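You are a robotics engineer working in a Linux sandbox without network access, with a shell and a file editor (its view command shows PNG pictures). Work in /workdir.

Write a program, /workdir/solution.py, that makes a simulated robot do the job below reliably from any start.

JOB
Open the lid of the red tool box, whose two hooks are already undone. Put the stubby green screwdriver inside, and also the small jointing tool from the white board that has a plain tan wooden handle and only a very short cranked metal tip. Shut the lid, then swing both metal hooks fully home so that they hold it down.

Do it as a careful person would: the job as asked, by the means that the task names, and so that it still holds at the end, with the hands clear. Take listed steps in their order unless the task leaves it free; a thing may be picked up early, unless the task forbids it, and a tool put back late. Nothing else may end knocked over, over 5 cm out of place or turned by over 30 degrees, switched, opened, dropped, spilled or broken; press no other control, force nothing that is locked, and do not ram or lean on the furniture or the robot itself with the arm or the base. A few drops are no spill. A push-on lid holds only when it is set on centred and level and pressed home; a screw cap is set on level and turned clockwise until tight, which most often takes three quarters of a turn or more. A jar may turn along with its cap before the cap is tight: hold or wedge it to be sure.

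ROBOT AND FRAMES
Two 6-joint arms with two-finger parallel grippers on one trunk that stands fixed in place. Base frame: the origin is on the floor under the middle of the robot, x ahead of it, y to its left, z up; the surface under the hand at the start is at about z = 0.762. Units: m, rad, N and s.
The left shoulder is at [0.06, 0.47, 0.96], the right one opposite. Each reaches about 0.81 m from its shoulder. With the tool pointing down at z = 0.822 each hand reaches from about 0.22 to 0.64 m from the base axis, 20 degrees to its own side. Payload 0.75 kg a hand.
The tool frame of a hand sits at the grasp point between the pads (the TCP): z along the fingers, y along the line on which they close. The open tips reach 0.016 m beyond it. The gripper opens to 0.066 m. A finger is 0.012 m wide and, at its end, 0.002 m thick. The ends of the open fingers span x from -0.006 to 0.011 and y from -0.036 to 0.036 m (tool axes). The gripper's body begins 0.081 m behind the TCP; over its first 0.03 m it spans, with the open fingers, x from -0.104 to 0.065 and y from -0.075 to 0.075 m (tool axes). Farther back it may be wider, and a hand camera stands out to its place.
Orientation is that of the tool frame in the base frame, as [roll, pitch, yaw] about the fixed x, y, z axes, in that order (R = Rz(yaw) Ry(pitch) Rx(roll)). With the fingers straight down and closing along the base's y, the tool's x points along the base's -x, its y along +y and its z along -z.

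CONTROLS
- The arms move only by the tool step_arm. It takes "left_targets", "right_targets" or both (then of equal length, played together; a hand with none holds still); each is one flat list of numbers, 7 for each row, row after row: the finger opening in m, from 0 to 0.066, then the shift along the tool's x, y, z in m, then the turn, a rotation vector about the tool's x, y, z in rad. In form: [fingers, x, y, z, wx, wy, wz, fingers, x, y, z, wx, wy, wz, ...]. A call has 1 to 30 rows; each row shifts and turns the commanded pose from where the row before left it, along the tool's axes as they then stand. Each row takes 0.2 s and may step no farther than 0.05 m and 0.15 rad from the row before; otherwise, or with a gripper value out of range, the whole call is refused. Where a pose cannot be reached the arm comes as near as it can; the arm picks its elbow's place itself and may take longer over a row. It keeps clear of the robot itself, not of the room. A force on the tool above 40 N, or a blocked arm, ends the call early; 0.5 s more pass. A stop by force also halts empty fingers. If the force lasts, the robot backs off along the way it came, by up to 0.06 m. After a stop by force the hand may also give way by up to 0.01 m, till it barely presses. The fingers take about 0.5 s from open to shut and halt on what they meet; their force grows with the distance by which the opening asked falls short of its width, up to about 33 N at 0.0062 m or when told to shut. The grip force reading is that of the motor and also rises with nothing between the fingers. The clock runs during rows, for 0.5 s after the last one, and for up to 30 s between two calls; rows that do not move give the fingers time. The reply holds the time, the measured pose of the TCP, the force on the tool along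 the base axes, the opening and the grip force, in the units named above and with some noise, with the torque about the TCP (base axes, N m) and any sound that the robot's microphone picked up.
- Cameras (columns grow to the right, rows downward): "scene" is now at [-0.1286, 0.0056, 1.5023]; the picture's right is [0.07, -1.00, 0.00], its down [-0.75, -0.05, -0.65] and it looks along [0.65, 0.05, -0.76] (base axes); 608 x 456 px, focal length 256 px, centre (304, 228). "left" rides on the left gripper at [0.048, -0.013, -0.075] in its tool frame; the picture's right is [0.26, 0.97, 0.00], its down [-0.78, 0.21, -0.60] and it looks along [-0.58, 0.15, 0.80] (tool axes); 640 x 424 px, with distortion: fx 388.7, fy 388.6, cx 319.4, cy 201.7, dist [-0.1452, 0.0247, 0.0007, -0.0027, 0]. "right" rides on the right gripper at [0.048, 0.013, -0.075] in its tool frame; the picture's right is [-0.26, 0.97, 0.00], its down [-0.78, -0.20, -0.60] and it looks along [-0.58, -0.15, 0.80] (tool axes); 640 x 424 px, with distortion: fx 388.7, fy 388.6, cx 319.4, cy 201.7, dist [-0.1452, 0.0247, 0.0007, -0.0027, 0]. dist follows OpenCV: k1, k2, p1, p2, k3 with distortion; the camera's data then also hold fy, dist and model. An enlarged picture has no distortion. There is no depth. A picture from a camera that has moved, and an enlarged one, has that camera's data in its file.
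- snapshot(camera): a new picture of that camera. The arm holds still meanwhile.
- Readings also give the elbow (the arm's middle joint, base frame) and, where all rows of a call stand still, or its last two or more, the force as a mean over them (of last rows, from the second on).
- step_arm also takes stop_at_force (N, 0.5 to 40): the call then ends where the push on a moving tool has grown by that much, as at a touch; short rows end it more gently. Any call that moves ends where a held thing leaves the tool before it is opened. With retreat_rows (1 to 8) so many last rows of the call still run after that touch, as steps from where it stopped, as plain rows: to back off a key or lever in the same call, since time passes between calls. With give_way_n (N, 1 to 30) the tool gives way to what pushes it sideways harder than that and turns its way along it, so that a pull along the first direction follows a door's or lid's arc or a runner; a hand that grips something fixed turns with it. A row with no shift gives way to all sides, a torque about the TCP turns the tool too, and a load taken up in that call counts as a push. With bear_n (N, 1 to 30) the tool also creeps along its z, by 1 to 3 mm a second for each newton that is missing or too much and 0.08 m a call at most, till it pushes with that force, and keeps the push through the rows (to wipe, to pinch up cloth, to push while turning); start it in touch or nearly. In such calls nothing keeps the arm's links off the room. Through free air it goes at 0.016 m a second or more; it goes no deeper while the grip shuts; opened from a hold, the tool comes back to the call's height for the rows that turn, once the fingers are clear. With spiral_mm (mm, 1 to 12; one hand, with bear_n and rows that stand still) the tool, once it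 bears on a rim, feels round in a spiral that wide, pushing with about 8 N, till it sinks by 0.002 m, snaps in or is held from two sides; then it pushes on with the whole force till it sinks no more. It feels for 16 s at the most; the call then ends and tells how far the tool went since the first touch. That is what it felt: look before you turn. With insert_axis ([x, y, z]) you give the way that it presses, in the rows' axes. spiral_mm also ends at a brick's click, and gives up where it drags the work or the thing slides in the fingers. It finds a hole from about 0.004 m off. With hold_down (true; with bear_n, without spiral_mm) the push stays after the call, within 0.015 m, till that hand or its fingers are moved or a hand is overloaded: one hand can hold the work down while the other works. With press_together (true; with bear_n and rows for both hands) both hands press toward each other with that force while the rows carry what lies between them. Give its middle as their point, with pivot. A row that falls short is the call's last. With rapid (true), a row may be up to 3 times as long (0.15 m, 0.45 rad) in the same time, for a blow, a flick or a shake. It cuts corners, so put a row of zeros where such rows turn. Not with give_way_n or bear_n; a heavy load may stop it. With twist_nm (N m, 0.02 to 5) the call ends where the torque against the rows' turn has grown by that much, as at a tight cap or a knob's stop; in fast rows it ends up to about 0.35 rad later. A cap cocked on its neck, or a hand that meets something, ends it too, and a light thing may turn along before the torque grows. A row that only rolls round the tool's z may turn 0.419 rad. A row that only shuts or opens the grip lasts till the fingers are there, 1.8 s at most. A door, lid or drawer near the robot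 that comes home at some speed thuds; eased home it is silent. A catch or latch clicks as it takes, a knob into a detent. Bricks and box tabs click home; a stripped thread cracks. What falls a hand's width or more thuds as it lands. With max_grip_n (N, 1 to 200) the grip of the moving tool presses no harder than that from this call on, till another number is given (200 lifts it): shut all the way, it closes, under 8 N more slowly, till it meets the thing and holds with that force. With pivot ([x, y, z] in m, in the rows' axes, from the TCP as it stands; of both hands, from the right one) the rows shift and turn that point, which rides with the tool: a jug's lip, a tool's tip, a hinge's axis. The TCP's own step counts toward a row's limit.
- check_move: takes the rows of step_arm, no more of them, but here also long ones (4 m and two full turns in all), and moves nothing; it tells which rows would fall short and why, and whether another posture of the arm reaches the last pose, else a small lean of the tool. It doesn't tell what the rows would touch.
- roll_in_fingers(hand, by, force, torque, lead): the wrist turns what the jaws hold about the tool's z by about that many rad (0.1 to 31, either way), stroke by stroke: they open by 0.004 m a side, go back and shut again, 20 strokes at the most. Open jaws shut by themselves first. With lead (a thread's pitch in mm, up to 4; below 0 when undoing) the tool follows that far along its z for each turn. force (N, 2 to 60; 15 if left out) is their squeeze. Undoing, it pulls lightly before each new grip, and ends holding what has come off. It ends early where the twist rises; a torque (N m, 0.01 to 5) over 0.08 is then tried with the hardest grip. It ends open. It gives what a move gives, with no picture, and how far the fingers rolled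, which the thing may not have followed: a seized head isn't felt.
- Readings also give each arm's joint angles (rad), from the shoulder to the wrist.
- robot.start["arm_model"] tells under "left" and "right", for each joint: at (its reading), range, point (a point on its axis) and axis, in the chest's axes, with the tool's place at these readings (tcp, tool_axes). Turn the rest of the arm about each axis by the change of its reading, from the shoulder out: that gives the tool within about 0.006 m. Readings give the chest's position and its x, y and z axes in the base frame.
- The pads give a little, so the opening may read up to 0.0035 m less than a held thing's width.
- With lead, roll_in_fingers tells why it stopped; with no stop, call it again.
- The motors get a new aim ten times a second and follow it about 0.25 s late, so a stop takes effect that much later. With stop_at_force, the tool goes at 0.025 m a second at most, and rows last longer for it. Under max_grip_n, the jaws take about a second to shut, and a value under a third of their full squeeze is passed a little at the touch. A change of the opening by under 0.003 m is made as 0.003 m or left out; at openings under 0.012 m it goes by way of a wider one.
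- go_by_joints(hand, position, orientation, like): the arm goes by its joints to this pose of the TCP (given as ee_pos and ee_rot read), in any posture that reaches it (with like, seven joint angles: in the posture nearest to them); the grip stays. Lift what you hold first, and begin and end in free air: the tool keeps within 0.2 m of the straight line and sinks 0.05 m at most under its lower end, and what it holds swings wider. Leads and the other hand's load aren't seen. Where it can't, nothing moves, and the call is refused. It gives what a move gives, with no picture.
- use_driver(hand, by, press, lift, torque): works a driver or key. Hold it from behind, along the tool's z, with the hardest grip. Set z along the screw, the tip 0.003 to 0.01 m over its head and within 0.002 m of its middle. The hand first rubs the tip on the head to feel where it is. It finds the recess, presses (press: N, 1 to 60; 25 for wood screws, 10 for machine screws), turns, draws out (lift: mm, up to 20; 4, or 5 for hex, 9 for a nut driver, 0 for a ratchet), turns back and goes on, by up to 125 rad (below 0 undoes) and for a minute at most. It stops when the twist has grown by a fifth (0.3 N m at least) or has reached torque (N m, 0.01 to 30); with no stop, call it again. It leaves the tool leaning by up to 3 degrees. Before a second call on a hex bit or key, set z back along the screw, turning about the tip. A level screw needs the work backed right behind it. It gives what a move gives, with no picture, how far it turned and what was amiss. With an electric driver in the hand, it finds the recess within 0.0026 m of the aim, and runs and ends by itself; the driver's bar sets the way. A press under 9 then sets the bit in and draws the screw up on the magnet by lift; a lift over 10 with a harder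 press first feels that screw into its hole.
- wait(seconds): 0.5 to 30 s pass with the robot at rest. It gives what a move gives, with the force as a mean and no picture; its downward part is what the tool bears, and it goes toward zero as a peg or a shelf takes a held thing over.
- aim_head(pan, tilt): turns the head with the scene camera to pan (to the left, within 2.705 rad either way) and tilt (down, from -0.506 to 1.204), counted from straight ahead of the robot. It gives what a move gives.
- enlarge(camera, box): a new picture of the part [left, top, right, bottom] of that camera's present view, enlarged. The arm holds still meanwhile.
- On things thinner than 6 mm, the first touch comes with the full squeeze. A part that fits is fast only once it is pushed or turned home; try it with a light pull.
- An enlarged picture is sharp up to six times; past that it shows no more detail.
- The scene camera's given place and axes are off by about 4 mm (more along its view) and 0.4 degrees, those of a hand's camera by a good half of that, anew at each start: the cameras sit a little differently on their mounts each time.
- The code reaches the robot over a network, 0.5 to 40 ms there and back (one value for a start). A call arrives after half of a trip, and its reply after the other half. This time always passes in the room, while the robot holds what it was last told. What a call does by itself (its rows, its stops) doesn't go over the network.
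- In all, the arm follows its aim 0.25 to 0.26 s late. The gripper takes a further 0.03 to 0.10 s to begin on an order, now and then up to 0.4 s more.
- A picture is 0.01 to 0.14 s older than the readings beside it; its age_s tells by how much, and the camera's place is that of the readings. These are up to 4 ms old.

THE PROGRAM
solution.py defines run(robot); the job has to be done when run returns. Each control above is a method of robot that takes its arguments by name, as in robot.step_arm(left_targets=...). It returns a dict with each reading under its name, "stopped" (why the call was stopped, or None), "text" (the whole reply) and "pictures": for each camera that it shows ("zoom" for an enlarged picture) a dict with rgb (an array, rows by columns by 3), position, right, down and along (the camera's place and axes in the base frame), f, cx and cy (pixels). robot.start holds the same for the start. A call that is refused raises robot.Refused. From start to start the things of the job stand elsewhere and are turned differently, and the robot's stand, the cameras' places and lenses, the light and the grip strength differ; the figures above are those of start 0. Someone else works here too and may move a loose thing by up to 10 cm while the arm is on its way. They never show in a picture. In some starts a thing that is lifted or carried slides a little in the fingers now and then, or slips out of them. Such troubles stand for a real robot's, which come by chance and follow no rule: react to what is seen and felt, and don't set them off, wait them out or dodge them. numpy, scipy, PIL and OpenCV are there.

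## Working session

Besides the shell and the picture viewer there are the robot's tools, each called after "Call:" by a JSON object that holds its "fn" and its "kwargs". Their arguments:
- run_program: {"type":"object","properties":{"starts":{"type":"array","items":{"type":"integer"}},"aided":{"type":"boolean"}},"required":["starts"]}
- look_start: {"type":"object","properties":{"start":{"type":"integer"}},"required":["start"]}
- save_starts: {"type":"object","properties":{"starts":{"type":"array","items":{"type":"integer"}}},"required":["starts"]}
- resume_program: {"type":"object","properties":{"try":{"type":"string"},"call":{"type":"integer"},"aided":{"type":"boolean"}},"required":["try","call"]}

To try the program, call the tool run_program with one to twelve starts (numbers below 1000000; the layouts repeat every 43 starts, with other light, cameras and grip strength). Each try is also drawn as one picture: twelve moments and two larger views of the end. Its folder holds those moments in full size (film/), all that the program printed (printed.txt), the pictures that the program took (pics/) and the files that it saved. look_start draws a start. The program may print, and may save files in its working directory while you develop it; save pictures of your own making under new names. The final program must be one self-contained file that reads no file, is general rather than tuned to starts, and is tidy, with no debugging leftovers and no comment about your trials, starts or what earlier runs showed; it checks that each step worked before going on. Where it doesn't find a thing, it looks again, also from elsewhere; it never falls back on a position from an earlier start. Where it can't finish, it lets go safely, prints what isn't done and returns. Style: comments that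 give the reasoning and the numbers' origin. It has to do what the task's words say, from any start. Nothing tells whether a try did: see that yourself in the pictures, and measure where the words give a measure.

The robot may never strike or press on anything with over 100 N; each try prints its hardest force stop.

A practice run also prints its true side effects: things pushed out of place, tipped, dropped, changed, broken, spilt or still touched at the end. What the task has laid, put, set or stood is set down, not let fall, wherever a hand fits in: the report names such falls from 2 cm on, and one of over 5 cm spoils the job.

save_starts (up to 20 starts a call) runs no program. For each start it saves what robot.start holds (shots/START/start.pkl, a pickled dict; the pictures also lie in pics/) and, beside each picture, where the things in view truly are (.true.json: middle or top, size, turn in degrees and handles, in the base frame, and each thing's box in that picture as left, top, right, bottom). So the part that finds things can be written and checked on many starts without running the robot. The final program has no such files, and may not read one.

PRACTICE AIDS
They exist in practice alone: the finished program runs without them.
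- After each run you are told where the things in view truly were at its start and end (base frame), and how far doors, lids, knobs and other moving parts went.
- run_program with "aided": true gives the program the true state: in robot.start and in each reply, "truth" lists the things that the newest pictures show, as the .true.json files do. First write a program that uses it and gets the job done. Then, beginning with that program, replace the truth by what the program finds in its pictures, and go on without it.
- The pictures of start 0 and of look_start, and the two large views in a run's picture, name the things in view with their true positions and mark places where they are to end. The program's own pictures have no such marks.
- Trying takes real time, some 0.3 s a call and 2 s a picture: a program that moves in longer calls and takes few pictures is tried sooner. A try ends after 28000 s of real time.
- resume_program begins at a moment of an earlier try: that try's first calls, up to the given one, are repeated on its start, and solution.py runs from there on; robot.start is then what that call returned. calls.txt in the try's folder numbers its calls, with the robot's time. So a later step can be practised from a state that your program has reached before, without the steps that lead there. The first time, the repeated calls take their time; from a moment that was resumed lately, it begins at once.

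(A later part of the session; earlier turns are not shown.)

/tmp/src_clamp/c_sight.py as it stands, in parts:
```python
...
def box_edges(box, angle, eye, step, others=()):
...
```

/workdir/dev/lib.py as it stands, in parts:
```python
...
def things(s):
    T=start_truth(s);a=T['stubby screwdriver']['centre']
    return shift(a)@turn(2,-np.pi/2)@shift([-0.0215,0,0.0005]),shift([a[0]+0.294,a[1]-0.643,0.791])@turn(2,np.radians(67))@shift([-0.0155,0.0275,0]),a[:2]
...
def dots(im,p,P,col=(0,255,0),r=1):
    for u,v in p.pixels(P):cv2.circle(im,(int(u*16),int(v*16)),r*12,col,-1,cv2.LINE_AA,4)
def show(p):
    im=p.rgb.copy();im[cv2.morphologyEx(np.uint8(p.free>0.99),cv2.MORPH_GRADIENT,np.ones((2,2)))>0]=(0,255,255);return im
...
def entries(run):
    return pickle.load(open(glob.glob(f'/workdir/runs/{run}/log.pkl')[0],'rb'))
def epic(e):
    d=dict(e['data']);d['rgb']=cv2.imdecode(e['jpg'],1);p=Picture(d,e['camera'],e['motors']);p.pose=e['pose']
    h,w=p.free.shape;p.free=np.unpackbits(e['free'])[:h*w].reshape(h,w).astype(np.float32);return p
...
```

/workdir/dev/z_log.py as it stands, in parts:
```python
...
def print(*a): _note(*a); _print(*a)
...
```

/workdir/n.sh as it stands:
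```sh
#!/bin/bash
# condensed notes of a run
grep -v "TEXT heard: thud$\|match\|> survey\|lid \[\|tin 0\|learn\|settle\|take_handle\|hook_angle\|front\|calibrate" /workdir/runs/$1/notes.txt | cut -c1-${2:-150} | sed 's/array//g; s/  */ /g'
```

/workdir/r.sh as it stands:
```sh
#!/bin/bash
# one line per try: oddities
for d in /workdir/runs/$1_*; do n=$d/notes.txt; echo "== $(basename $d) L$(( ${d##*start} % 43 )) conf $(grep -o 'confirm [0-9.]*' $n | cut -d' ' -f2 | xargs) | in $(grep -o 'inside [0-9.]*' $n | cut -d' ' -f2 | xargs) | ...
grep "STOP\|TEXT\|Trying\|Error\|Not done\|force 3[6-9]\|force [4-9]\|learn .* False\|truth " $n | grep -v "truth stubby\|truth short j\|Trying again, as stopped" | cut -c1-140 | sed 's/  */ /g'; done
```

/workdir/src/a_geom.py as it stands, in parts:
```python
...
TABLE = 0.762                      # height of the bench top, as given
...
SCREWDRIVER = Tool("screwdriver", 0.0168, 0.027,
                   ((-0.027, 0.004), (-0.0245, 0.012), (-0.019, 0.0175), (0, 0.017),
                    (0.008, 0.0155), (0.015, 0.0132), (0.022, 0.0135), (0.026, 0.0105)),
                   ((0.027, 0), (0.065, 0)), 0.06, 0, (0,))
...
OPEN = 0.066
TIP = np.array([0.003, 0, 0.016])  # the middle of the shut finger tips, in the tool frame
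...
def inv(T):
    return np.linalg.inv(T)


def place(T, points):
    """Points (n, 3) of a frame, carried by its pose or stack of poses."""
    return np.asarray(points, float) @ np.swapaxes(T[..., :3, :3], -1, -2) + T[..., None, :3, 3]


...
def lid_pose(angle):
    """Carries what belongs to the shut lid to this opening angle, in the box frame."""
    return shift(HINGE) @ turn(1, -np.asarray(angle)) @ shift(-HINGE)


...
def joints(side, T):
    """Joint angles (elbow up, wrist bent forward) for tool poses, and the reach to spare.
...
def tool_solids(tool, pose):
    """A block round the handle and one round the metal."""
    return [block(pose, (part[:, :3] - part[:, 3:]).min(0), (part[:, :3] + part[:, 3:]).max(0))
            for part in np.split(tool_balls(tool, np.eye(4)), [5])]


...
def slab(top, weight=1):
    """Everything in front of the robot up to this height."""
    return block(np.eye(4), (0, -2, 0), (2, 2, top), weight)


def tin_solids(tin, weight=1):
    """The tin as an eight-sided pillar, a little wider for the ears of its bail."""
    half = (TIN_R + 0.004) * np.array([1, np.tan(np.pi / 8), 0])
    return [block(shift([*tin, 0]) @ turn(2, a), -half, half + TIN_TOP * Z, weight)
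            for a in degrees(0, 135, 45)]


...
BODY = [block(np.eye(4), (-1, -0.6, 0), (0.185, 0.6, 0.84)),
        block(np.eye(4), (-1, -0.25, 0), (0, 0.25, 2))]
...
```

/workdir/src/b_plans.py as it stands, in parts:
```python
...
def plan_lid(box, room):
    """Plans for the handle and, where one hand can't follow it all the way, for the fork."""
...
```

Call:
{"fn": "run_program", "kwargs": {"starts": [193,182,173,174,175,177,179,180], "aided": true}}

```text
start 193: the program ran to its end; ended at 274 s after 128 calls; force stops 0; side effects: none; picture: runs/027_start193/film.png
truly, at the start (base frame, m): tool box lid middle [0.412, -0.232, 0.915], turned to -0.0 degrees (shut 0.0, open 105.0); stubby screwdriver middle [0.38, 0.11, 0.939], turned -90.0 degrees; tool box middle [0.412, -0.232, 0.822], turned 69.0 degrees; short jointer middle [0.674, -0.533, 0.792], turned 67.0 degrees; lid middle [0.38, 0.11, 0.921], turned -90.0 degrees
truly, at the end (base frame, m): tool box lid middle [0.266, -0.234, 0.968], turned to 105.0 degrees (shut 0.0, open 105.0); stubby screwdriver middle [0.42, -0.267, 0.782], turned -85.0 degrees; tool box middle [0.419, -0.228, 0.822], turned 92.0 degrees; short jointer middle [0.387, -0.111, 0.778], turned 156.0 degrees; right tool box hook middle [0.518, -0.081, 0.869], turned to 51.0 degrees (shut 0.0, open 80.0); left tool box hook middle [0.529, -0.367, 0.869], turned to 51.0 degrees (shut 0.0, open 80.0)
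truly, parts that move: tool box lid turns from 0 (shut) to 105 (open) degrees: -0 at the start, -0 to 105 on the way, 105 at the end; right tool box hook turns from 0 (shut) to 80 (open) degrees: 50.5 at the start, 50.5 to 51 on the way, 51 at the end; left tool box hook turns from 0 (shut) to 80 (open) degrees: 50.5 at the start, 50.5 to 51 on the way, 51 at the end
Trying again, as the right arm finds no free way.
Trying again, as the right arm finds no free way.
Trying again, as the right arm finds no free way.
Trying again, as the right arm finds no free way.
Not done: shut the lid, swing the hooks home

start 182: the program ran to its end; ended at 407 s after 166 calls; force stops 0; side effects: none; picture: runs/027_start182/film.png
truly, at the start (base frame, m): tool box lid middle [0.376, 0.058, 0.915], turned to -0.0 degrees (shut 0.0, open 105.0); stubby screwdriver middle [0.38, 0.36, 0.939], turned -90.0 degrees; tool box middle [0.376, 0.058, 0.822], turned 51.0 degrees; short jointer middle [0.674, -0.283, 0.792], turned 67.0 degrees; lid middle [0.38, 0.36, 0.921], turned -90.0 degrees; emulsion tin middle [0.38, 0.36, 0.84], turned -90.0 degrees
truly, at the end (base frame, m): tool box lid middle [0.38, 0.039, 0.915], turned to -0.0 degrees (shut 0.0, open 105.0); tool box middle [0.379, 0.039, 0.822], turned 74.0 degrees; right tool box hook middle [0.512, 0.125, 0.889], turned to 0.0 degrees (shut 0.0, open 80.0); left tool box hook middle [0.447, -0.104, 0.889], turned to 0.0 degrees (shut 0.0, open 80.0); lid middle [0.379, 0.361, 0.921], turned -90.0 degrees; emulsion tin middle [0.38, 0.361, 0.84], turned -90.0 degrees
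truly, parts that move: tool box lid turns from 0 (shut) to 105 (open) degrees: -0 at the start, -0 to 105 on the way, -0 at the end; right tool box hook turns from 0 (shut) to 80 (open) degrees: 50.3 at the start, -0 to 53 on the way, 0 at the end; left tool box hook turns from 0 (shut) to 80 (open) degrees: 50.7 at the start, -0 to 51.9 on the way, 0 at the end; safety drawer slides from 0 (shut) to 330 (open) mm: 0 at the start, 0 to 0 on the way, 0 at the end
Both tools are in the box; the lid is shut and both hooks are home.

start 173: the program ran to its end; ended at 809 s after 425 calls; force stops 36, the hardest at 56 N; side effects: tool box was pushed out of place; picture: runs/027_start173/film.png
truly, at the start (base frame, m): tool box lid middle [0.354, -0.129, 0.915], turned to -0.0 degrees (shut 0.0, open 105.0); stubby screwdriver middle [0.38, 0.21, 0.939], turned -90.0 degrees; tool box middle [0.354, -0.129, 0.822], turned 90.0 degrees; short jointer middle [0.674, -0.433, 0.792], turned 67.0 degrees; left tool box hook middle [0.457, -0.272, 0.869], turned to 50.3 degrees (shut 0.0, open 80.0); lid middle [0.38, 0.21, 0.921], turned -90.0 degrees; emulsion tin middle [0.38, 0.21, 0.84], turned -90.0 degrees; tan rag middle [0.563, -0.213, 0.765], its own corners [[0.588, -0.122, 0.769], [0.509, -0.244, 0.763], [0.59, -0.302, 0.767], [0.51, -0.182, 0.763]], 62% lying open
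truly, at the end (base frame, m): tool box lid middle [0.35, -0.18, 0.915], turned to -0.0 degrees (shut 0.0, open 105.0); tool box middle [0.35, -0.18, 0.822], turned 80.0 degrees; right tool box hook middle [0.475, -0.07, 0.884], turned to 18.9 degrees (shut 0.0, open 80.0); left tool box hook middle [0.433, -0.315, 0.889], turned to 0.1 degrees (shut 0.0, open 80.0); lid middle [0.38, 0.21, 0.921], turned -90.0 degrees
truly, parts that move: tool box lid turns from 0 (shut) to 105 (open) degrees: -0 at the start, -0 to 105 on the way, -0 at the end; left tool box hook turns from 0 (shut) to 80 (open) degrees: 50.3 at the start, 0 to 58.2 on the way, 0.1 at the end; right tool box hook turns from 0 (shut) to 80 (open) degrees: 50.5 at the start, 18.9 to 61.7 on the way, 18.9 at the end; safety drawer slides from 0 (shut) to 330 (open) mm: 0 at the start, 0 to 0 on the way, 0 at the end
mmanded pose is now the measured one.
Trying again, as stopped in row 15 (right hand): the force on the tool passed its limit at 52 N (the readings are from after the stop); the commanded pose is now the measured one.
Trying again, as stopped in row 15 (right hand): the force on the tool passed its limit at 45 N (the readings are from after the stop); the commanded pose is now the measured one.
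Trying again, as stopped in row 15 (right hand): the force on the tool passed its limit at 50 N (the readings are from after the stop); the commanded pose is now the measured one.
Trying again, as stopped in row 15 (right hand): the force on the tool passed its limit at 52 N (the readings are from after the stop); the commanded pose is now the measured one.
Trying again, as stopped in row 15 (right hand): the force on the tool passed its limit at 56 N (the readings are from after the stop); the commanded pose is now the measured one.
Trying again, as stopped in row 15 (right hand): the force on the tool passed its limit at 44 N (the readings are from after the stop); the commanded pose is now the measured one.
Trying again, as stopped in row 15 (right hand): the force on the tool passed its limit at 43 N (the readings are from after the stop); the commanded pose is now the measured one.
Trying again, as stopped in row 15 (right hand): the force on the tool passed its limit at 45 N (the readings are from after the stop); the commanded pose is now the measured one.
Trying again, as stopped in row 15 (right hand): the force on the tool passed its limit at 47 N (the readings are from after the stop); the commanded pose is now the measured one.
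Trying again, as stopped in row 15 (right hand): the force on the tool passed its limit at 47 N (the readings are from after the stop); the commanded pose is now the measured one.
Trying again, as stopped in row 15 (right hand): the force on the tool passed its limit at 42 N (the readings are from after the stop); the commanded pose is now the measured one.
Trying again, as stopped in row 15 (right hand): the force on the tool passed its limit at 47 N (the readings are from after the stop); the commanded pose is now the measured one.
Trying again, as stopped in row 15 (right hand): the force on the tool passed its limit at 46 N (the readings are from after the stop); the commanded pose is now the measured one.
Trying again, as the fingers missed the lid's handle.
Both tools are in the box; the lid is shut and both hooks are home.

start 174: the program ran to its end; ended at 322 s after 150 calls; force stops 0; side effects: tool box was pushed out of place; picture: runs/027_start174/film.png
truly, at the start (base frame, m): tool box lid middle [0.448, 0.042, 0.916], turned to -0.0 degrees (shut 0.0, open 105.0); stubby screwdriver middle [0.38, 0.41, 0.939], turned -90.0 degrees; tool box middle [0.449, 0.042, 0.822], turned -89.0 degrees; short jointer middle [0.674, -0.233, 0.792], turned 67.0 degrees; right tool box hook middle [0.347, -0.103, 0.869], turned to 50.2 degrees (shut 0.0, open 80.0); left tool box hook middle [0.341, 0.183, 0.869], turned to 50.9 degrees (shut 0.0, open 80.0); lid middle [0.38, 0.41, 0.921], turned -90.0 degrees; emulsion tin middle [0.38, 0.41, 0.84], turned -90.0 degrees
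truly, at the end (base frame, m): tool box lid middle [0.481, 0.08, 0.927], turned to -0.0 degrees (shut 0.0, open 105.0); stubby screwdriver middle [0.491, 0.161, 0.794], turned 172.0 degrees; tool box middle [0.488, 0.08, 0.834], turned -125.0 degrees; short jointer middle [0.525, 0.043, 0.793], turned 62.0 degrees; right tool box hook middle [0.317, 0.023, 0.869], turned to 52.4 degrees (shut 0.0, open 80.0); left tool box hook middle [0.482, 0.257, 0.879], turned to 52.9 degrees (shut 0.0, open 80.0); lid middle [0.38, 0.41, 0.921], turned -90.0 degrees; emulsion tin middle [0.38, 0.41, 0.84], turned -90.0 degrees
truly, parts that move: tool box lid turns from 0 (shut) to 105 (open) degrees: -0 at the start, -0 to 105 on the way, -0 at the end; right tool box hook turns from 0 (shut) to 80 (open) degrees: 50.2 at the start, 50.2 to 52.4 on the way, 52.4 at the end; left tool box hook turns from 0 (shut) to 80 (open) degrees: 50.9 at the start, 50.9 to 52.9 on the way, 52.9 at the end
Trying again, as the box is not where it was.
Trying again, as the box is not where it was.
Trying again, as the tool box is not to be seen.
Trying again, as the tool box is not to be seen.
Trying again, as the tool box is not to be seen.
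Trying again, as the tool box is not to be seen.
Not done: swing the hooks home

start 175: the program ran to its end; ended at 344 s after 166 calls; force stops 0; side effects: tool box was pushed out of place; picture: runs/027_start175/film.png
truly, at the start (base frame, m): tool box lid middle [0.38, -0.142, 0.915], turned to -0.0 degrees (shut 0.0, open 105.0); stubby screwdriver middle [0.38, 0.26, 0.939], turned -90.0 degrees; tool box middle [0.38, -0.142, 0.822], turned -84.0 degrees; short jointer middle [0.674, -0.383, 0.792], turned 67.0 degrees; right tool box hook middle [0.29, -0.294, 0.869], turned to 50.3 degrees (shut 0.0, open 80.0); left tool box hook middle [0.262, -0.01, 0.869], turned to 50.3 degrees (shut 0.0, open 80.0); lid middle [0.38, 0.26, 0.921], turned -90.0 degrees; emulsion tin middle [0.38, 0.26, 0.84], turned -90.0 degrees
truly, at the end (base frame, m): tool box lid middle [0.396, -0.169, 0.915], turned to -0.0 degrees (shut 0.0, open 105.0); tool box middle [0.396, -0.169, 0.822], turned -51.0 degrees; right tool box hook middle [0.39, -0.327, 0.889], turned to 0.0 degrees (shut 0.0, open 80.0); left tool box hook middle [0.24, -0.142, 0.889], turned to 0.0 degrees (shut 0.0, open 80.0); lid middle [0.38, 0.26, 0.921], turned -90.0 degrees
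truly, parts that move: tool box lid turns from 0 (shut) to 105 (open) degrees: -0 at the start, -0 to 105 on the way, -0 at the end; right tool box hook turns from 0 (shut) to 80 (open) degrees: 50.3 at the start, -0 to 51.9 on the way, 0 at the end; left tool box hook turns from 0 (shut) to 80 (open) degrees: 50.3 at the start, -0 to 51.8 on the way, 0 at the end; safety drawer slides from 0 (shut) to 330 (open) mm: 0 at the start, 0 to 0 on the way, 0 at the end
Trying again, as the box is not where it was.
Both tools are in the box; the lid is shut and both hooks are home.

start 177: the program ran to its end; ended at 338 s after 152 calls; force stops 0; side effects: none; picture: runs/027_start177/film.png
truly, at the start (base frame, m): tool box lid middle [0.358, -0.041, 0.915], turned to -0.0 degrees (shut 0.0, open 105.0); stubby screwdriver middle [0.38, 0.31, 0.939], turned -90.0 degrees; tool box middle [0.358, -0.041, 0.822], turned -107.0 degrees; short jointer middle [0.674, -0.333, 0.792], turned 67.0 degrees; right tool box hook middle [0.217, -0.147, 0.869], turned to 50.3 degrees (shut 0.0, open 80.0); left tool box hook middle [0.299, 0.126, 0.869], turned to 50.3 degrees (shut 0.0, open 80.0); lid middle [0.38, 0.31, 0.921], turned -90.0 degrees; emulsion tin middle [0.38, 0.31, 0.84], turned -90.0 degrees
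truly, at the end (base frame, m): tool box lid middle [0.36, -0.043, 0.915], turned to -0.0 degrees (shut 0.0, open 105.0); tool box middle [0.361, -0.043, 0.822], turned -107.0 degrees; right tool box hook middle [0.226, -0.127, 0.889], turned to 0.0 degrees (shut 0.0, open 80.0); left tool box hook middle [0.295, 0.101, 0.889], turned to 0.0 degrees (shut 0.0, open 80.0); lid middle [0.38, 0.31, 0.921], turned -90.0 degrees; emulsion tin middle [0.38, 0.31, 0.84], turned -90.0 degrees
truly, parts that move: tool box lid turns from 0 (shut) to 105 (open) degrees: -0 at the start, -0 to 105 on the way, -0 at the end; right tool box hook turns from 0 (shut) to 80 (open) degrees: 50.3 at the start, -0 to 52 on the way, 0 at the end; left tool box hook turns from 0 (shut) to 80 (open) degrees: 50.3 at the start, -0 to 52 on the way, 0 at the end; safety drawer slides from 0 (shut) to 330 (open) mm: 0 at the start, 0 to 0 on the way, 0 at the end
Both tools are in the box; the lid is shut and both hooks are home.

start 179: the program ran to its end; ended at 335 s after 153 calls; force stops 0; side effects: none; picture: runs/027_start179/film.png
truly, at the start (base frame, m): tool box lid middle [0.378, -0.105, 0.915], turned to -0.0 degrees (shut 0.0, open 105.0); stubby screwdriver middle [0.38, 0.31, 0.939], turned -90.0 degrees; tool box middle [0.378, -0.105, 0.822], turned -95.0 degrees; short jointer middle [0.674, -0.333, 0.792], turned 67.0 degrees; right tool box hook middle [0.261, -0.238, 0.869], turned to 50.3 degrees (shut 0.0, open 80.0); left tool box hook middle [0.287, 0.046, 0.869], turned to 50.3 degrees (shut 0.0, open 80.0); lid middle [0.38, 0.31, 0.921], turned -90.0 degrees; emulsion tin middle [0.38, 0.31, 0.84], turned -90.0 degrees
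truly, at the end (base frame, m): tool box lid middle [0.388, -0.102, 0.915], turned to -0.0 degrees (shut 0.0, open 105.0); tool box middle [0.389, -0.102, 0.822], turned -96.0 degrees; right tool box hook middle [0.272, -0.209, 0.889], turned to 0.0 degrees (shut 0.0, open 80.0); left tool box hook middle [0.297, 0.028, 0.889], turned to 0.0 degrees (shut 0.0, open 80.0); lid middle [0.38, 0.31, 0.921], turned -90.0 degrees; emulsion tin middle [0.38, 0.31, 0.84], turned -90.0 degrees
truly, parts that move: tool box lid turns from 0 (shut) to 105 (open) degrees: -0 at the start, -0 to 105 on the way, -0 at the end; right tool box hook turns from 0 (shut) to 80 (open) degrees: 50.3 at the start, -0 to 51.9 on the way, 0 at the end; left tool box hook turns from 0 (shut) to 80 (open) degrees: 50.3 at the start, -0 to 51.8 on the way, 0 at the end; safety drawer slides from 0 (shut) to 330 (open) mm: 0 at the start, 0 to 0 on the way, 0 at the end
Both tools are in the box; the lid is shut and both hooks are home.

start 180: the program ran to its end; ended at 334 s after 154 calls; force stops 0; side effects: none; picture: runs/027_start180/film.png
truly, at the start (base frame, m): tool box lid middle [0.377, -0.083, 0.915], turned to -0.0 degrees (shut 0.0, open 105.0); stubby screwdriver middle [0.38, 0.31, 0.939], turned -90.0 degrees; tool box middle [0.377, -0.083, 0.822], turned -92.0 degrees; short jointer middle [0.674, -0.333, 0.792], turned 67.0 degrees; right tool box hook middle [0.268, -0.222, 0.869], turned to 50.3 degrees (shut 0.0, open 80.0); left tool box hook middle [0.277, 0.063, 0.869], turned to 50.3 degrees (shut 0.0, open 80.0); lid middle [0.38, 0.31, 0.921], turned -90.0 degrees; emulsion tin middle [0.38, 0.31, 0.84], turned -90.0 degrees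; tan rag middle [0.563, -0.114, 0.765], its own corners [[0.588, -0.022, 0.769], [0.509, -0.144, 0.763], [0.59, -0.202, 0.767], [0.51, -0.082, 0.763]], 62% lying open
truly, at the end (base frame, m): tool box lid middle [0.381, -0.079, 0.915], turned to -0.0 degrees (shut 0.0, open 105.0); tool box middle [0.382, -0.079, 0.822], turned -93.0 degrees; right tool box hook middle [0.272, -0.193, 0.889], turned to 0.0 degrees (shut 0.0, open 80.0); left tool box hook middle [0.283, 0.045, 0.889], turned to 0.0 degrees (shut 0.0, open 80.0); lid middle [0.38, 0.31, 0.921], turned -90.0 degrees; emulsion tin middle [0.38, 0.31, 0.84], turned -90.0 degrees
truly, parts that move: tool box lid turns from 0 (shut) to 105 (open) degrees: -0 at the start, -0 to 105 on the way, -0 at the end; right tool box hook turns from 0 (shut) to 80 (open) degrees: 50.3 at the start, -0 to 51.9 on the way, 0 at the end; left tool box hook turns from 0 (shut) to 80 (open) degrees: 50.3 at the start, -0 to 51.8 on the way, 0 at the end; safety drawer slides from 0 (shut) to 330 (open) mm: 0 at the start, 0 to 0 on the way, 0 at the end
Both tools are in the box; the lid is shut and both hooks are home.
```

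```bash
cd /workdir; ./r.sh 027 | cut -c1-170 | awk '/STOPPED/{n++; if(n>3) next} {print}' | head -70
```

```text
== 027_start173 L1 conf 0.79 0.67 | in 0.74 0.63 | spotmin 0.46 | room 9 9 7 0 8 | hook 0.29 0.21 -10;0.46 0.36 -2; cpu 113
[42] learn -1 False [ 0.35 418. 3.75] box [ 0.352 -0.125] -0.3 (array([-1.2, 1.6]), 'lid', 28.7)
[51] truth tool box [0.352, -0.127, 0.822] -> [0.335, -0.084, 0.829] 87.0
[52] truth tool box [0.335, -0.084, 0.829] -> [0.34, -0.077, 0.822] 85.0
[56] learn -1 False [ 0.25 71. 1.22] box [ 0.336 -0.125] -5.0 (array([ -4.4, -47.8]), 'lid', 105.0)
[60] learn -1 False [ 0.38 178. 1.39] box [ 0.336 -0.125] -5.1 (array([ -3.9, -48. ]), 'lid', 105.0)
[67] learn -1 False [ 0.38 85. 1.05] box [ 0.336 -0.125] -5.1 (array([ -3.9, -48. ]), 'lid', 105.0)
[84] learn 1 False 0 box [ 0.335 -0.126] -5.3 (array([ -5.1, -48.8]), 'lid', 105.0)
[86] learn 1 False 0 box [ 0.335 -0.126] -5.3 (array([ -5.1, -48.8]), 'lid', 105.0)
[88] learn 1 False 0 box [ 0.335 -0.126] -5.3 (array([ -5.1, -48.8]), 'lid', 105.0)
[96] learn 1 False [ 0.3 88. 0.37] box [ 0.335 -0.126] -5.3 (array([ -5.1, -48.8]), 'lid', 105.0)
[99] STOPPED stopped in row 14 (right hand): the force on the tool passed its limit at 47 N (the readings are from after the stop); the comm
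[103] learn 1 False [ 0.16 89. 1.14] box [ 0.335 -0.126] -5.3 (array([ -5.1, -48.6]), 'lid', 105.0)
[106] STOPPED stopped in row 14 (right hand): the force on the tool passed its limit at 52 N (the readings are from after the stop); the com
[110] learn 1 False [ 0.24 102. 0.14] box [ 0.335 -0.126] -5.3 (array([ -5.1, -48.5]), 'lid', 105.0)
[113] STOPPED stopped in row 15 (right hand): the force on the tool passed its limit at 52 N (the readings are from after the stop); the com
[117] learn 1 False [ 0.34 89. 0.47] box [ 0.335 -0.126] -5.3 (array([ -5.1, -48.5]), 'lid', 105.0)
[124] learn 1 False [ 0.3 99. 0.47] box [ 0.335 -0.125] -5.3 (array([ -5.1, -48.4]), 'lid', 105.0)
[319] force 39
[326] learn 1 False [ 0.4 167. 0.49] box [ 0.335 -0.125] -5.3 (array([ -7.2, -50.4]), 'lid', 105.0)
[338] learn -1 False [ 0.39 33. 1.14] box [ 0.338 -0.122] -4.9 (array([ -4.1, -47.3]), 'lid', 30.0)
[342] Trying again, as the fingers missed the lid's handle.
[345] truth tool box [0.342, -0.075, 0.822] -> [0.352, -0.081, 0.822] 80.0
[346] truth tool box [0.352, -0.081, 0.822] -> [0.404, -0.159, 0.822] 54.0
[350] learn 0 False [ 0.16 359. 1.21] box [ 0.337 -0.122] -4.7 (array([-65.4, 42.3]), 'lid', 105.0)
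[355] learn 1 False [ 0.33 57. 0.37] box [ 0.402 -0.16 ] -36.5 (array([0.1, 3.9]), 'lid', 105.0)
[365] truth tool box [0.402, -0.163, 0.822] -> [0.389, -0.168, 0.822] 63.0
[366] truth tool box [0.389, -0.168, 0.822] -> [0.377, -0.174, 0.822] 71.0
[367] truth tool box [0.377, -0.174, 0.822] -> [0.366, -0.18, 0.822] 80.0
[391] TEXT heard: thud
[401] truth tool box [0.363, -0.176, 0.822] -> [0.36, -0.169, 0.822] 81.0
[412] learn -1 False [ 0.31 98. 2.49] box [ 0.356 -0.162] -9.1 (array([-2. , 4.2]), 'lid', -0.0)
[417] truth tool box [0.357, -0.167, 0.822] -> [0.351, -0.181, 0.822] 80.0
[421] learn -1 False [ 0.32 204. 3.05] box [ 0.356 -0.162] -9.1 (array([ 6.1, 18.3]), 'lid', -0.0)
== 027_start174 L2 conf 0.79 0.72 | in 0.89 0.56 | spotmin 0.42 | room 5 5 5 | hook  cpu 50
[36] truth tool box [0.449, 0.042, 0.822] -> [0.457, 0.045, 0.822] -87.0
[36] truth tan rag [0.563, -0.013, 0.765] -> [0.571, -0.008, 0.765] None
[41] learn -1 False [ 0.35 332. 2.07] box [0.447 0.041] 181.0 (array([-11.3, 1.8]), 'lid', 23.1)
[42] learn 0 False [ 0.22 465. 1.15] box [0.447 0.041] 181.0 (array([-11.3, 1.8]), 'lid', 23.4)
[42] Trying again, as the box is not where it was.
[55] truth tool box [0.457, 0.038, 0.822] -> [0.466, 0.04, 0.822] -84.0
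[74] learn -1 False 0 box [0.466 0.033] 185.6 (array([-0.2, -1.6]), 'lid', 105.0)
[85] learn -1 False 0 box [0.464 0.034] 185.8 (array([-1.8, -0.9]), 'lid', 105.0)
[100] learn 1 False 0 box [0.466 0.033] 186.2 (array([-0.4, -2.2]), 'lid', 105.0)
[130] truth tool box [0.466, 0.035, 0.823] -> [0.457, 0.038, 0.823] -81.0
[135] learn 1 False [ 0.25 77. 1.7 ] box [0.467 0.033] 186.2 (array([12.5, -4.6]), 'lid', 29.7)
[136] learn 0 False [ 0.28 400. 1.48] box [0.467 0.033] 186.2 (array([12.5, -4.6]), 'lid', 29.7)
[136] Trying again, as the box is not where it was.
[137] truth tool box [0.454, 0.038, 0.823] -> [0.46, 0.038, 0.824] -84.0
[138] truth tool box [0.46, 0.038, 0.824] -> [0.484, 0.045, 0.833] -100.0
[139] truth tool box [0.484, 0.045, 0.833] -> [0.489, 0.076, 0.836] -125.0
[139] truth filler paddle [0.836, 0.261, 0.809] -> [0.865, 0.261, 0.809] -147.0
[141] TEXT heard: thud
[143] learn 0 False [ 0.15 362. 0.53] box [0.467 0.033] 186.2 (array([-21.5, -46.6]), 'lid', -0.0)
[144] learn 0 False [ 0.4 291. 0.49] box [0.488 0.078] 144.5 (array([ 0., -2.]), 'lid', -0.0)
[144] Trying again, as the tool box is not to be seen.
[145] learn 0 False [ 0.16 359. 1.19] box [0.467 0.033] -173.8 (array([-21.5, -46.6]), 'lid', -0.0)
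[146] learn 0 False [ 0.39 291. 0.5 ] box [0.488 0.078] 144.5 (array([ 0., -2.]), 'lid', -0.0)
[146] Trying again, as the tool box is not to be seen.
[147] learn 0 False [ 0.18 359. 1.21] box [0.467 0.033] -173.8 (array([-21.5, -46.6]), 'lid', -0.0)
[148] learn 0 False [ 0.39 291. 0.49] box [0.488 0.078] 144.5 (array([ 0., -2.]), 'lid', -0.0)
[148] Trying again, as the tool box is not to be seen.
[149] learn 0 False [ 0.18 359. 1.21] box [0.467 0.033] -173.8 (array([-21.5, -46.6]), 'lid', -0.0)
[150] learn 0 False [ 0.4 291. 0.5] box [0.488 0.078] 144.5 (array([ 0., -2.]), 'lid', -0.0)
[150] Trying again, as the tool box is not to be seen.
[150] Not done: swing the hooks home
== 027_start175 L3 conf 0.8 0.66 | in 0.88 0.65 | spotmin 0.45 | room 9 9 9 | hook 0.49 0.27 -1;0.55 0.27 3; cpu 46
[76] learn -1 False 0 box [ 0.394 -0.13 ] 185.9 (array([9.5, 5.4]), 'lid', 105.0)
[78] learn -1 False 0 box [ 0.394 -0.13 ] 185.9 (array([9.5, 5.4]), 'lid', 105.0)
[85] learn -1 False 0 box [ 0.394 -0.13 ] 185.9 (array([9.5, 5.4]), 'lid', 105.0)
```

View /workdir/runs/027_start174/film.png

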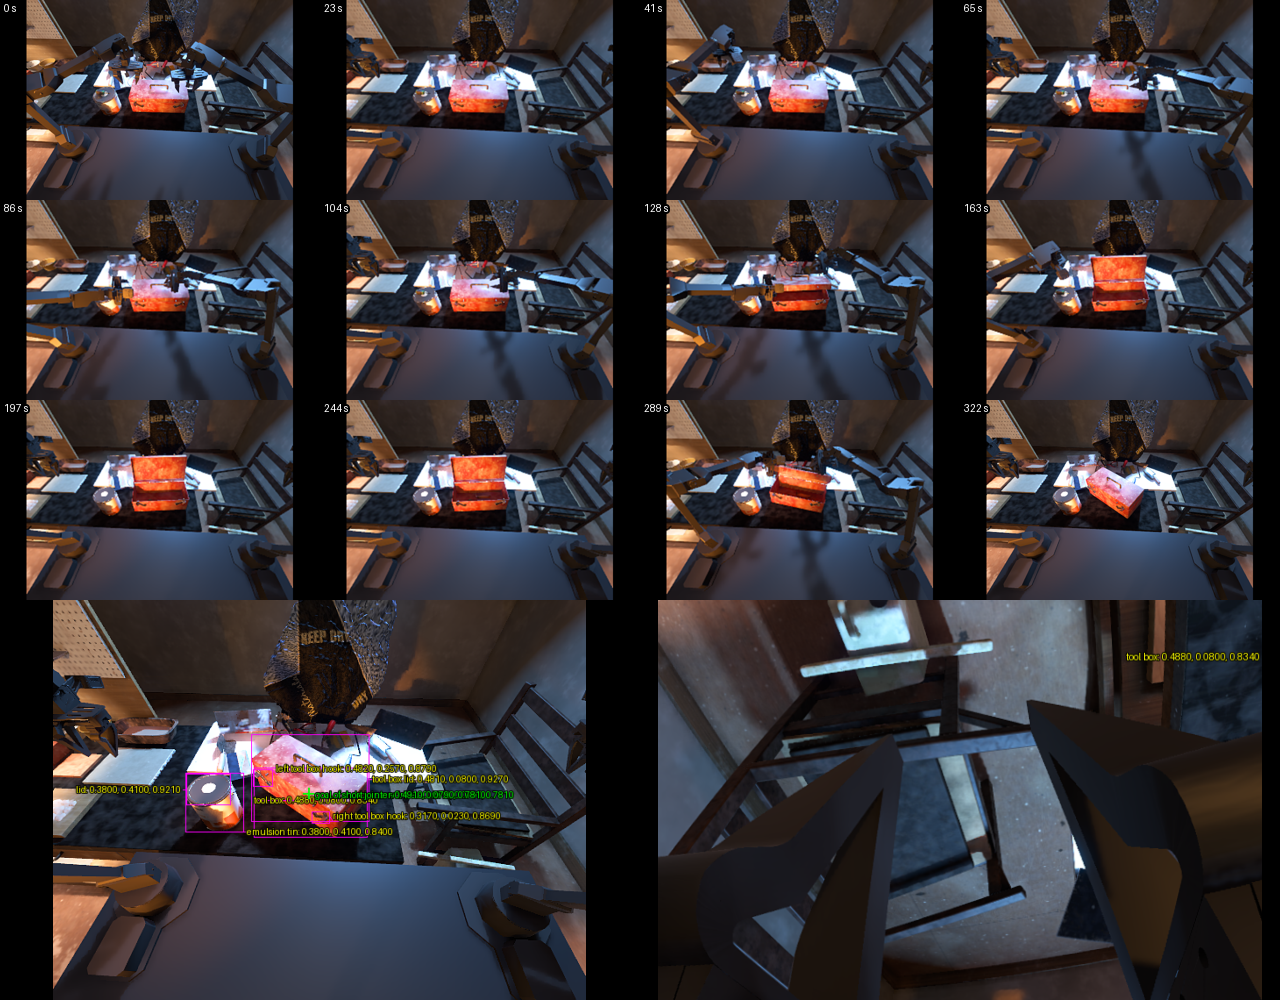

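```bash
cd /workdir && for s in 173 174 175; do echo == $s; awk '/> open_lid|> shut_lid/{p=1} /> stow|> shut_hook|> slide_box/{p=0} p' runs/027_start$s/notes.txt | grep -v "tin 0\|room" | cut -c1-125 | sed 's/array//; s/  */ /g' | head -52; done; ./n.sh 027_start193 | tail -12
```

```text
== 173
[30] > open_lid
[30] > take_handle 1
[33] learn 1 True [ 0.78 92. 1.26] box [ 0.352 -0.125] -0.3 (([-2.2, 3.6]), 'lid', -0.0)
[35] settle 1 0.6
[40] settle 1 3.1
[42] learn -1 False [ 0.35 418. 3.75] box [ 0.352 -0.125] -0.3 (([-1.2, 1.6]), 'lid', 28.7)
[43] learn 0 True [ 0.54 453. 1.21] box [ 0.351 -0.123] -0.2 (([-2. , 3.9]), 'lid', 28.7)
[51] truth tool box [0.352, -0.127, 0.822] -> [0.335, -0.084, 0.829] 87.0
[51] > survey
[52] truth tool box [0.335, -0.084, 0.829] -> [0.34, -0.077, 0.822] 85.0
[53] lid [0.94 1.02]
[53] learn 0 True [ 0.44 514. 5.69] box [ 0.336 -0.125] -5.0 (([ -4.4, -47.8]), 'lid', 105.0)
[329] > shut_lid
[331] learn 1 True [ 0.49 285. 3.59] box [ 0.338 -0.122] -4.9 (([ -4.1, -47.3]), 'lid', 105.0)
[335] settle 1 1.2
[335] > take_handle -1
[338] learn -1 False [ 0.39 33. 1.14] box [ 0.338 -0.122] -4.9 (([ -4.1, -47.3]), 'lid', 30.0)
[339] learn 0 True [ 0.42 461. 0.79] box [ 0.337 -0.122] -4.7 (([ -5.4, -46.7]), 'lid', 30.0)
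[341] settle -1 1.0
[342] Trying again, as the fingers missed the lid's handle.
[345] truth stubby screwdriver [0.357, -0.083, 0.782] -> [0.366, -0.09, 0.782] -101.0
[345] truth tool box [0.342, -0.075, 0.822] -> [0.352, -0.081, 0.822] 80.0
[346] truth stubby screwdriver [0.366, -0.09, 0.782] -> [0.413, -0.173, 0.782] -127.0
[346] truth tool box [0.352, -0.081, 0.822] -> [0.404, -0.159, 0.822] 54.0
[346] truth short jointer [0.317, -0.175, 0.778] -> [0.331, -0.229, 0.778] 78.0
[347] truth stubby screwdriver [0.413, -0.173, 0.782] -> [0.411, -0.179, 0.782] -128.0
[347] > survey
[350] lid [0.84 0.8 ]
[350] learn 0 False [ 0.16 359. 1.21] box [ 0.337 -0.122] -4.7 (([-65.4, 42.3]), 'lid', 105.0)
[351] learn 0 True [ 0.7 360. 0.4] box [ 0.402 -0.16 ] -36.5 (([0.1, 3.9]), 'lid', 105.0)
[375] > shut_lid
[378] learn 1 True [ 0.46 284. 2.79] box [ 0.367 -0.175] -9.4 (([1., 5.]), 'lid', 105.0)
[382] settle 1 1.3
[382] > take_handle -1
[384] learn -1 True [ 0.59 91. 1.46] box [ 0.367 -0.175] -9.4 (([1. , 4.9]), 'lid', 28.6)
[387] settle -1 0.4
[391] TEXT heard: thud
[393] > survey
[395] lid [1.05 0.94]
[395] learn 0 True [ 0.86 362. 1.42] box [ 0.363 -0.171] -9.2 (([0.2, 5.1]), 'lid', -0.0)
== 174
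[29] > open_lid
[29] > take_handle 1
[32] learn 1 True [ 0.87 46. 0.69] box [0.447 0.041] 181.0 (([-2.3, -1.2]), 'lid', -0.0)
[34] settle 1 1.2
[36] truth tool box [0.449, 0.042, 0.822] -> [0.457, 0.045, 0.822] -87.0
[36] truth tan rag [0.563, -0.013, 0.765] -> [0.571, -0.008, 0.765] None
[36] force 32
[38] force 34
[39] settle 1 3.6
[41] learn -1 False [ 0.35 332. 2.07] box [0.447 0.041] 181.0 (([-11.3, 1.8]), 'lid', 23.1)
[42] learn 0 False [ 0.22 465. 1.15] box [0.447 0.041] 181.0 (([-11.3, 1.8]), 'lid', 23.4)
[42] Trying again, as the box is not where it was.
[45] > survey
[48] lid [1.12 0.8 ]
[48] learn 0 True [ 0.91 359. 2.62] box [0.455 0.037] 183.2 (([-2.5, -1.4]), 'lid', -0.0)
[49] > open_lid
[49] > take_handle 1
[51] learn 1 True [ 0.98 47. 0.93] box [0.455 0.037] 183.3 (([-2.1, -1.4]), 'lid', -0.0)
[53] settle 1 0.4
[55] truth tool box [0.457, 0.038, 0.822] -> [0.466, 0.04, 0.822] -84.0
[55] force 33
[56] force 31
[58] settle 1 5.4
[60] learn -1 True [ 0.69 333. 4.02] box [0.455 0.034] 185.2 (([-10.9, -1.2]), 'lid', 25.8)
[69] > survey
[71] lid [1.16 1.37]
[71] learn 0 True [ 0.6 654. 2.85] box [0.466 0.033] 185.6 (([-0.2, -1.6]), 'lid', 105.0)
[124] > shut_lid
[126] learn -1 True [ 0.73 321. 1.13] box [0.467 0.033] 186.2 (([ 0.5, -1.6]), 'lid', 105.0)
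[130] truth stubby screwdriver [0.415, 0.098, 0.783] -> [0.404, 0.098, 0.783] -145.0
[130] truth tool box [0.466, 0.035, 0.823] -> [0.457, 0.038, 0.823] -81.0
[130] truth short jointer [0.517, 0.032, 0.779] -> [0.509, 0.037, 0.779] 105.0
[132] settle -1 1.0
[132] > take_handle 1
[135] learn 1 False [ 0.25 77. 1.7 ] box [0.467 0.033] 186.2 (([12.5, -4.6]), 'lid', 29.7)
[136] learn 0 False [ 0.28 400. 1.48] box [0.467 0.033] 186.2 (([12.5, -4.6]), 'lid', 29.7)
[136] Trying again, as the box is not where it was.
[137] truth stubby screwdriver [0.399, 0.097, 0.783] -> [0.408, 0.101, 0.785] -147.0
[137] truth tool box [0.454, 0.038, 0.823] -> [0.46, 0.038, 0.824] -84.0
[137] truth short jointer [0.505, 0.037, 0.779] -> [0.511, 0.035, 0.779] 103.0
[138] truth stubby screwdriver [0.408, 0.101, 0.785] -> [0.451, 0.121, 0.798] -162.0
[138] truth tool box [0.46, 0.038, 0.824] -> [0.484, 0.045, 0.833] -100.0
[138] truth short jointer [0.511, 0.035, 0.779] -> [0.532, 0.029, 0.788] 88.0
[138] force 32
[139] truth stubby screwdriver [0.451, 0.121, 0.798] -> [0.492, 0.159, 0.802] 172.0
[139] truth tool box [0.484, 0.045, 0.833] -> [0.489, 0.076, 0.836] -125.0
[139] truth short jointer [0.532, 0.029, 0.788] -> [0.525, 0.042, 0.791] 62.0
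[139] truth filler paddle [0.836, 0.261, 0.809] -> [0.865, 0.261, 0.809] -147.0
[139] force 31
[140] truth stubby screwdriver [0.492, 0.159, 0.802] -> [0.491, 0.161, 0.794] 172.0
[140] > survey
[141] TEXT heard: thud
== 175
[47] > open_lid
[47] > take_handle -1
[50] learn -1 True [ 0.7 149. 2.9] box [ 0.386 -0.135] 186.1 (([5.6, 7. ]), 'lid', -0.0)
[52] settle -1 1.2
[54] force 30
[55] force 31
[56] force 32
[57] settle -1 3.9
[59] learn 1 True [ 0.7 344. 2.87] box [ 0.392 -0.133] 186.4 (([7.9, 3.1]), 'lid', 27.6)
[68] > survey
[70] lid [1.1 1.29]
[70] learn 0 True [ 0.58 621. 1.52] box [ 0.394 -0.128] 185.6 (([10. , 6.9]), 'lid', 105.0)
[124] > shut_lid
[126] learn 1 True [ 0.49 203. 1.97] box [ 0.395 -0.129] 186.0 (([10.8, 5.8]), 'lid', 105.0)
[130] truth stubby screwdriver [0.376, -0.051, 0.782] -> [0.369, -0.055, 0.782] -178.0
[130] truth tool box [0.381, -0.136, 0.822] -> [0.371, -0.14, 0.822] -88.0
[130] truth short jointer [0.359, -0.181, 0.778] -> [0.347, -0.184, 0.778] -82.0
[131] settle 1 2.0
[131] > take_handle -1
[134] learn -1 False [ 0.23 112. 3.51] box [ 0.395 -0.129] 186.0 (([24.8, 10.8]), 'lid', 28.1)
[135] learn 0 False [ 0.2 391. 2.66] box [ 0.395 -0.129] 186.0 (([24.8, 10.8]), 'lid', 28.1)
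[135] Trying again, as the box is not where it was.
[137] truth stubby screwdriver [0.37, -0.055, 0.782] -> [0.367, -0.062, 0.782] -160.0
[137] truth tool box [0.371, -0.141, 0.822] -> [0.395, -0.142, 0.822] -69.0
[137] truth short jointer [0.347, -0.185, 0.778] -> [0.385, -0.191, 0.778] -65.0
[138] truth stubby screwdriver [0.367, -0.062, 0.782] -> [0.348, -0.1, 0.782] -142.0
[138] truth tool box [0.395, -0.142, 0.822] -> [0.399, -0.168, 0.822] -52.0
[138] truth short jointer [0.385, -0.191, 0.778] -> [0.404, -0.218, 0.778] -47.0
[139] > survey
[141] TEXT heard: thud
[142] lid [0.7 0.69]
[142] learn 0 False [ 0.1 359. 1.72] box [ 0.395 -0.129] 186.0 (([-3.2, 40.8]), 'lid', -0.0)
[143] learn 0 True [ 0.9 297. 0.25] box [ 0.406 -0.165] -139.6 (([8.1, 5.2]), 'lid', -0.0)
[122] Trying again, as the right arm finds no free way.
[124] room 3 5 False
[124] > shut_lid
[124] Trying again, as the right arm finds no free way.
[126] room 3 3 False
[126] > shut_lid
[126] Trying again, as the right arm finds no free way.
[128] room 3 1 False
[128] > shut_lid
[128] Trying again, as the right arm finds no free way.
[128] Not done: shut the lid, swing the hooks home
[128] cpu 152
```

View /workdir/runs/027_start175/film.png

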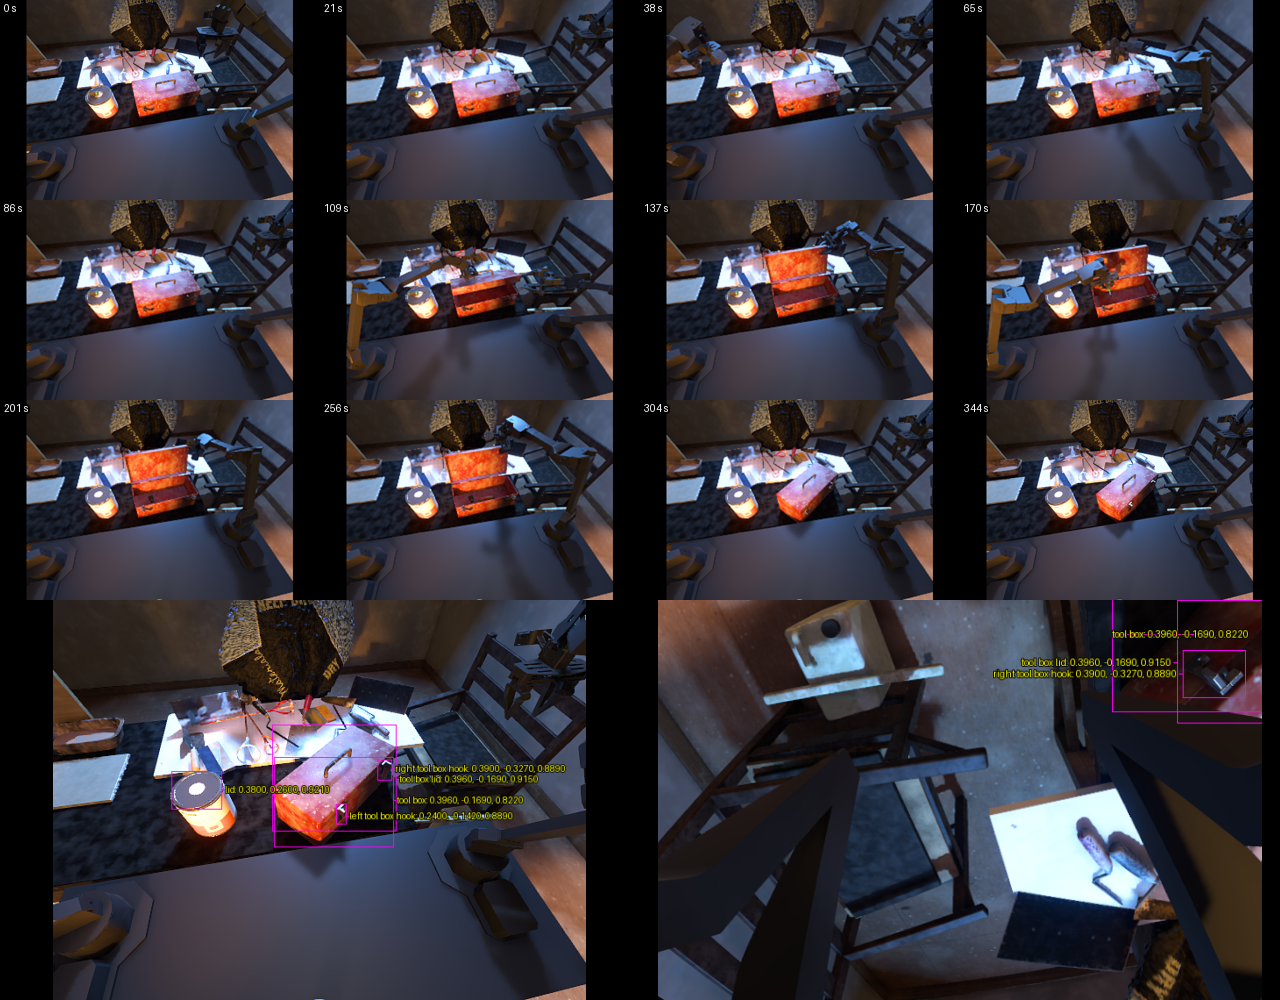

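```bash
cd /workdir/dev && sed -n 40,53p ../runs/027_start173/calls.txt | xargs; cat > g.py <<'E'
from lib import *
L=entries('027_start173');ims=[]
for e in L:
    if e['call'] in (42,43,53,56):
        p=epic(e);im=show(p);dots(im,p,box_edges(e['box'],e['lid'],p.eye,0.008)[0],(0,255,0),1);ims.append(cv2.resize(im,(640,440)))
    if e['call']==42: b=e['box'];tin=e['tin']
cv2.imwrite('../view/a.png',np.vstack([np.hstack(ims[:2]),np.hstack(ims[2:])])[...,::-1])
sd,jt,_=things(1)
m,h,f=plan_lid(b,BODY+tin_solids(tin)+tool_solids(SCREWDRIVER,sd)+[slab(TABLE)])
print(m,h.merit,f.merit)
for P,a in zip(f.path,[27,27,30.5,40,53,66,79,92,105,105]):
    r=inv(b@lid_pose(np.radians(a)))@P;print(a,(place(r,[TIP+Y*OPEN/2,TIP-Y*OPEN/2])*1000).round().ravel(),r[:3,2].round(2),joints(f.side,P)[0].round(2),(joints(f.side,P)[1]*1000).round())
E
OMP_NUM_THREADS=1 python g.py
```

```text
40 81.6 s step_arm 41 86.2 s step_arm 42 86.3 s snapshot 43 86.4 s enlarge 44 87.9 s step_arm 45 89.8 s step_arm 46 90.8 s step_arm 47 92.3 s step_arm 48 96.5 s step_arm 49 101.7 s step_arm 50 106.7 s step_arm 51 108.2 s step_arm 52 112.9 s step_arm 53 112.9 s enlarge
0.016376994930918112 0.022 0.016376994930918112
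27 [115. 193. 108. 115. 193. 174.] [-0.64 -0.77 -0.  ] [ 0.45  0.83  0.93  1.24  1.7  -0.62] 22.0
27 [ 70. 139. 108.  70. 139. 174.] [-0.64 -0.77 -0.  ] [ 0.57  0.81  1.04  1.26  1.56 -0.66] 35.0
30.5 [ 69. 139. 108.  70. 139. 174.] [-0.64 -0.77  0.  ] [ 0.58  0.76  1.09  1.24  1.54 -0.69] 40.0
40 [ 69. 139. 109.  71. 139. 175.] [-0.64 -0.77  0.02] [ 0.61  0.62  1.21  1.18  1.45 -0.77] 57.0
53 [ 68. 139. 110.  72. 139. 175.] [-0.64 -0.77  0.04] [ 0.67  0.44  1.37  1.1   1.31 -0.87] 83.0
66 [ 67. 139. 110.  73. 139. 176.] [-0.64 -0.77  0.06] [ 0.75  0.26  1.54  1.01  1.15 -0.93] 109.0
79 [ 66. 139. 111.  74. 139. 177.] [-0.64 -0.77  0.07] [ 0.87  0.11  1.69  0.92  0.95 -0.97] 90.0
92 [ 65. 139. 112.  75. 139. 177.] [-0.64 -0.77  0.09] [ 1.01 -0.02  1.84  0.78  0.73 -0.95] 63.0
105 [ 64. 139. 113.  76. 139. 178.] [-0.63 -0.77  0.11] [ 1.19 -0.11  1.97  0.53  0.48 -0.8 ] 34.0
105 [109. 193. 105. 120. 193. 170.] [-0.63 -0.77  0.11] [ 1.13 -0.31  2.02  0.48  0.65 -0.76] 54.0
```

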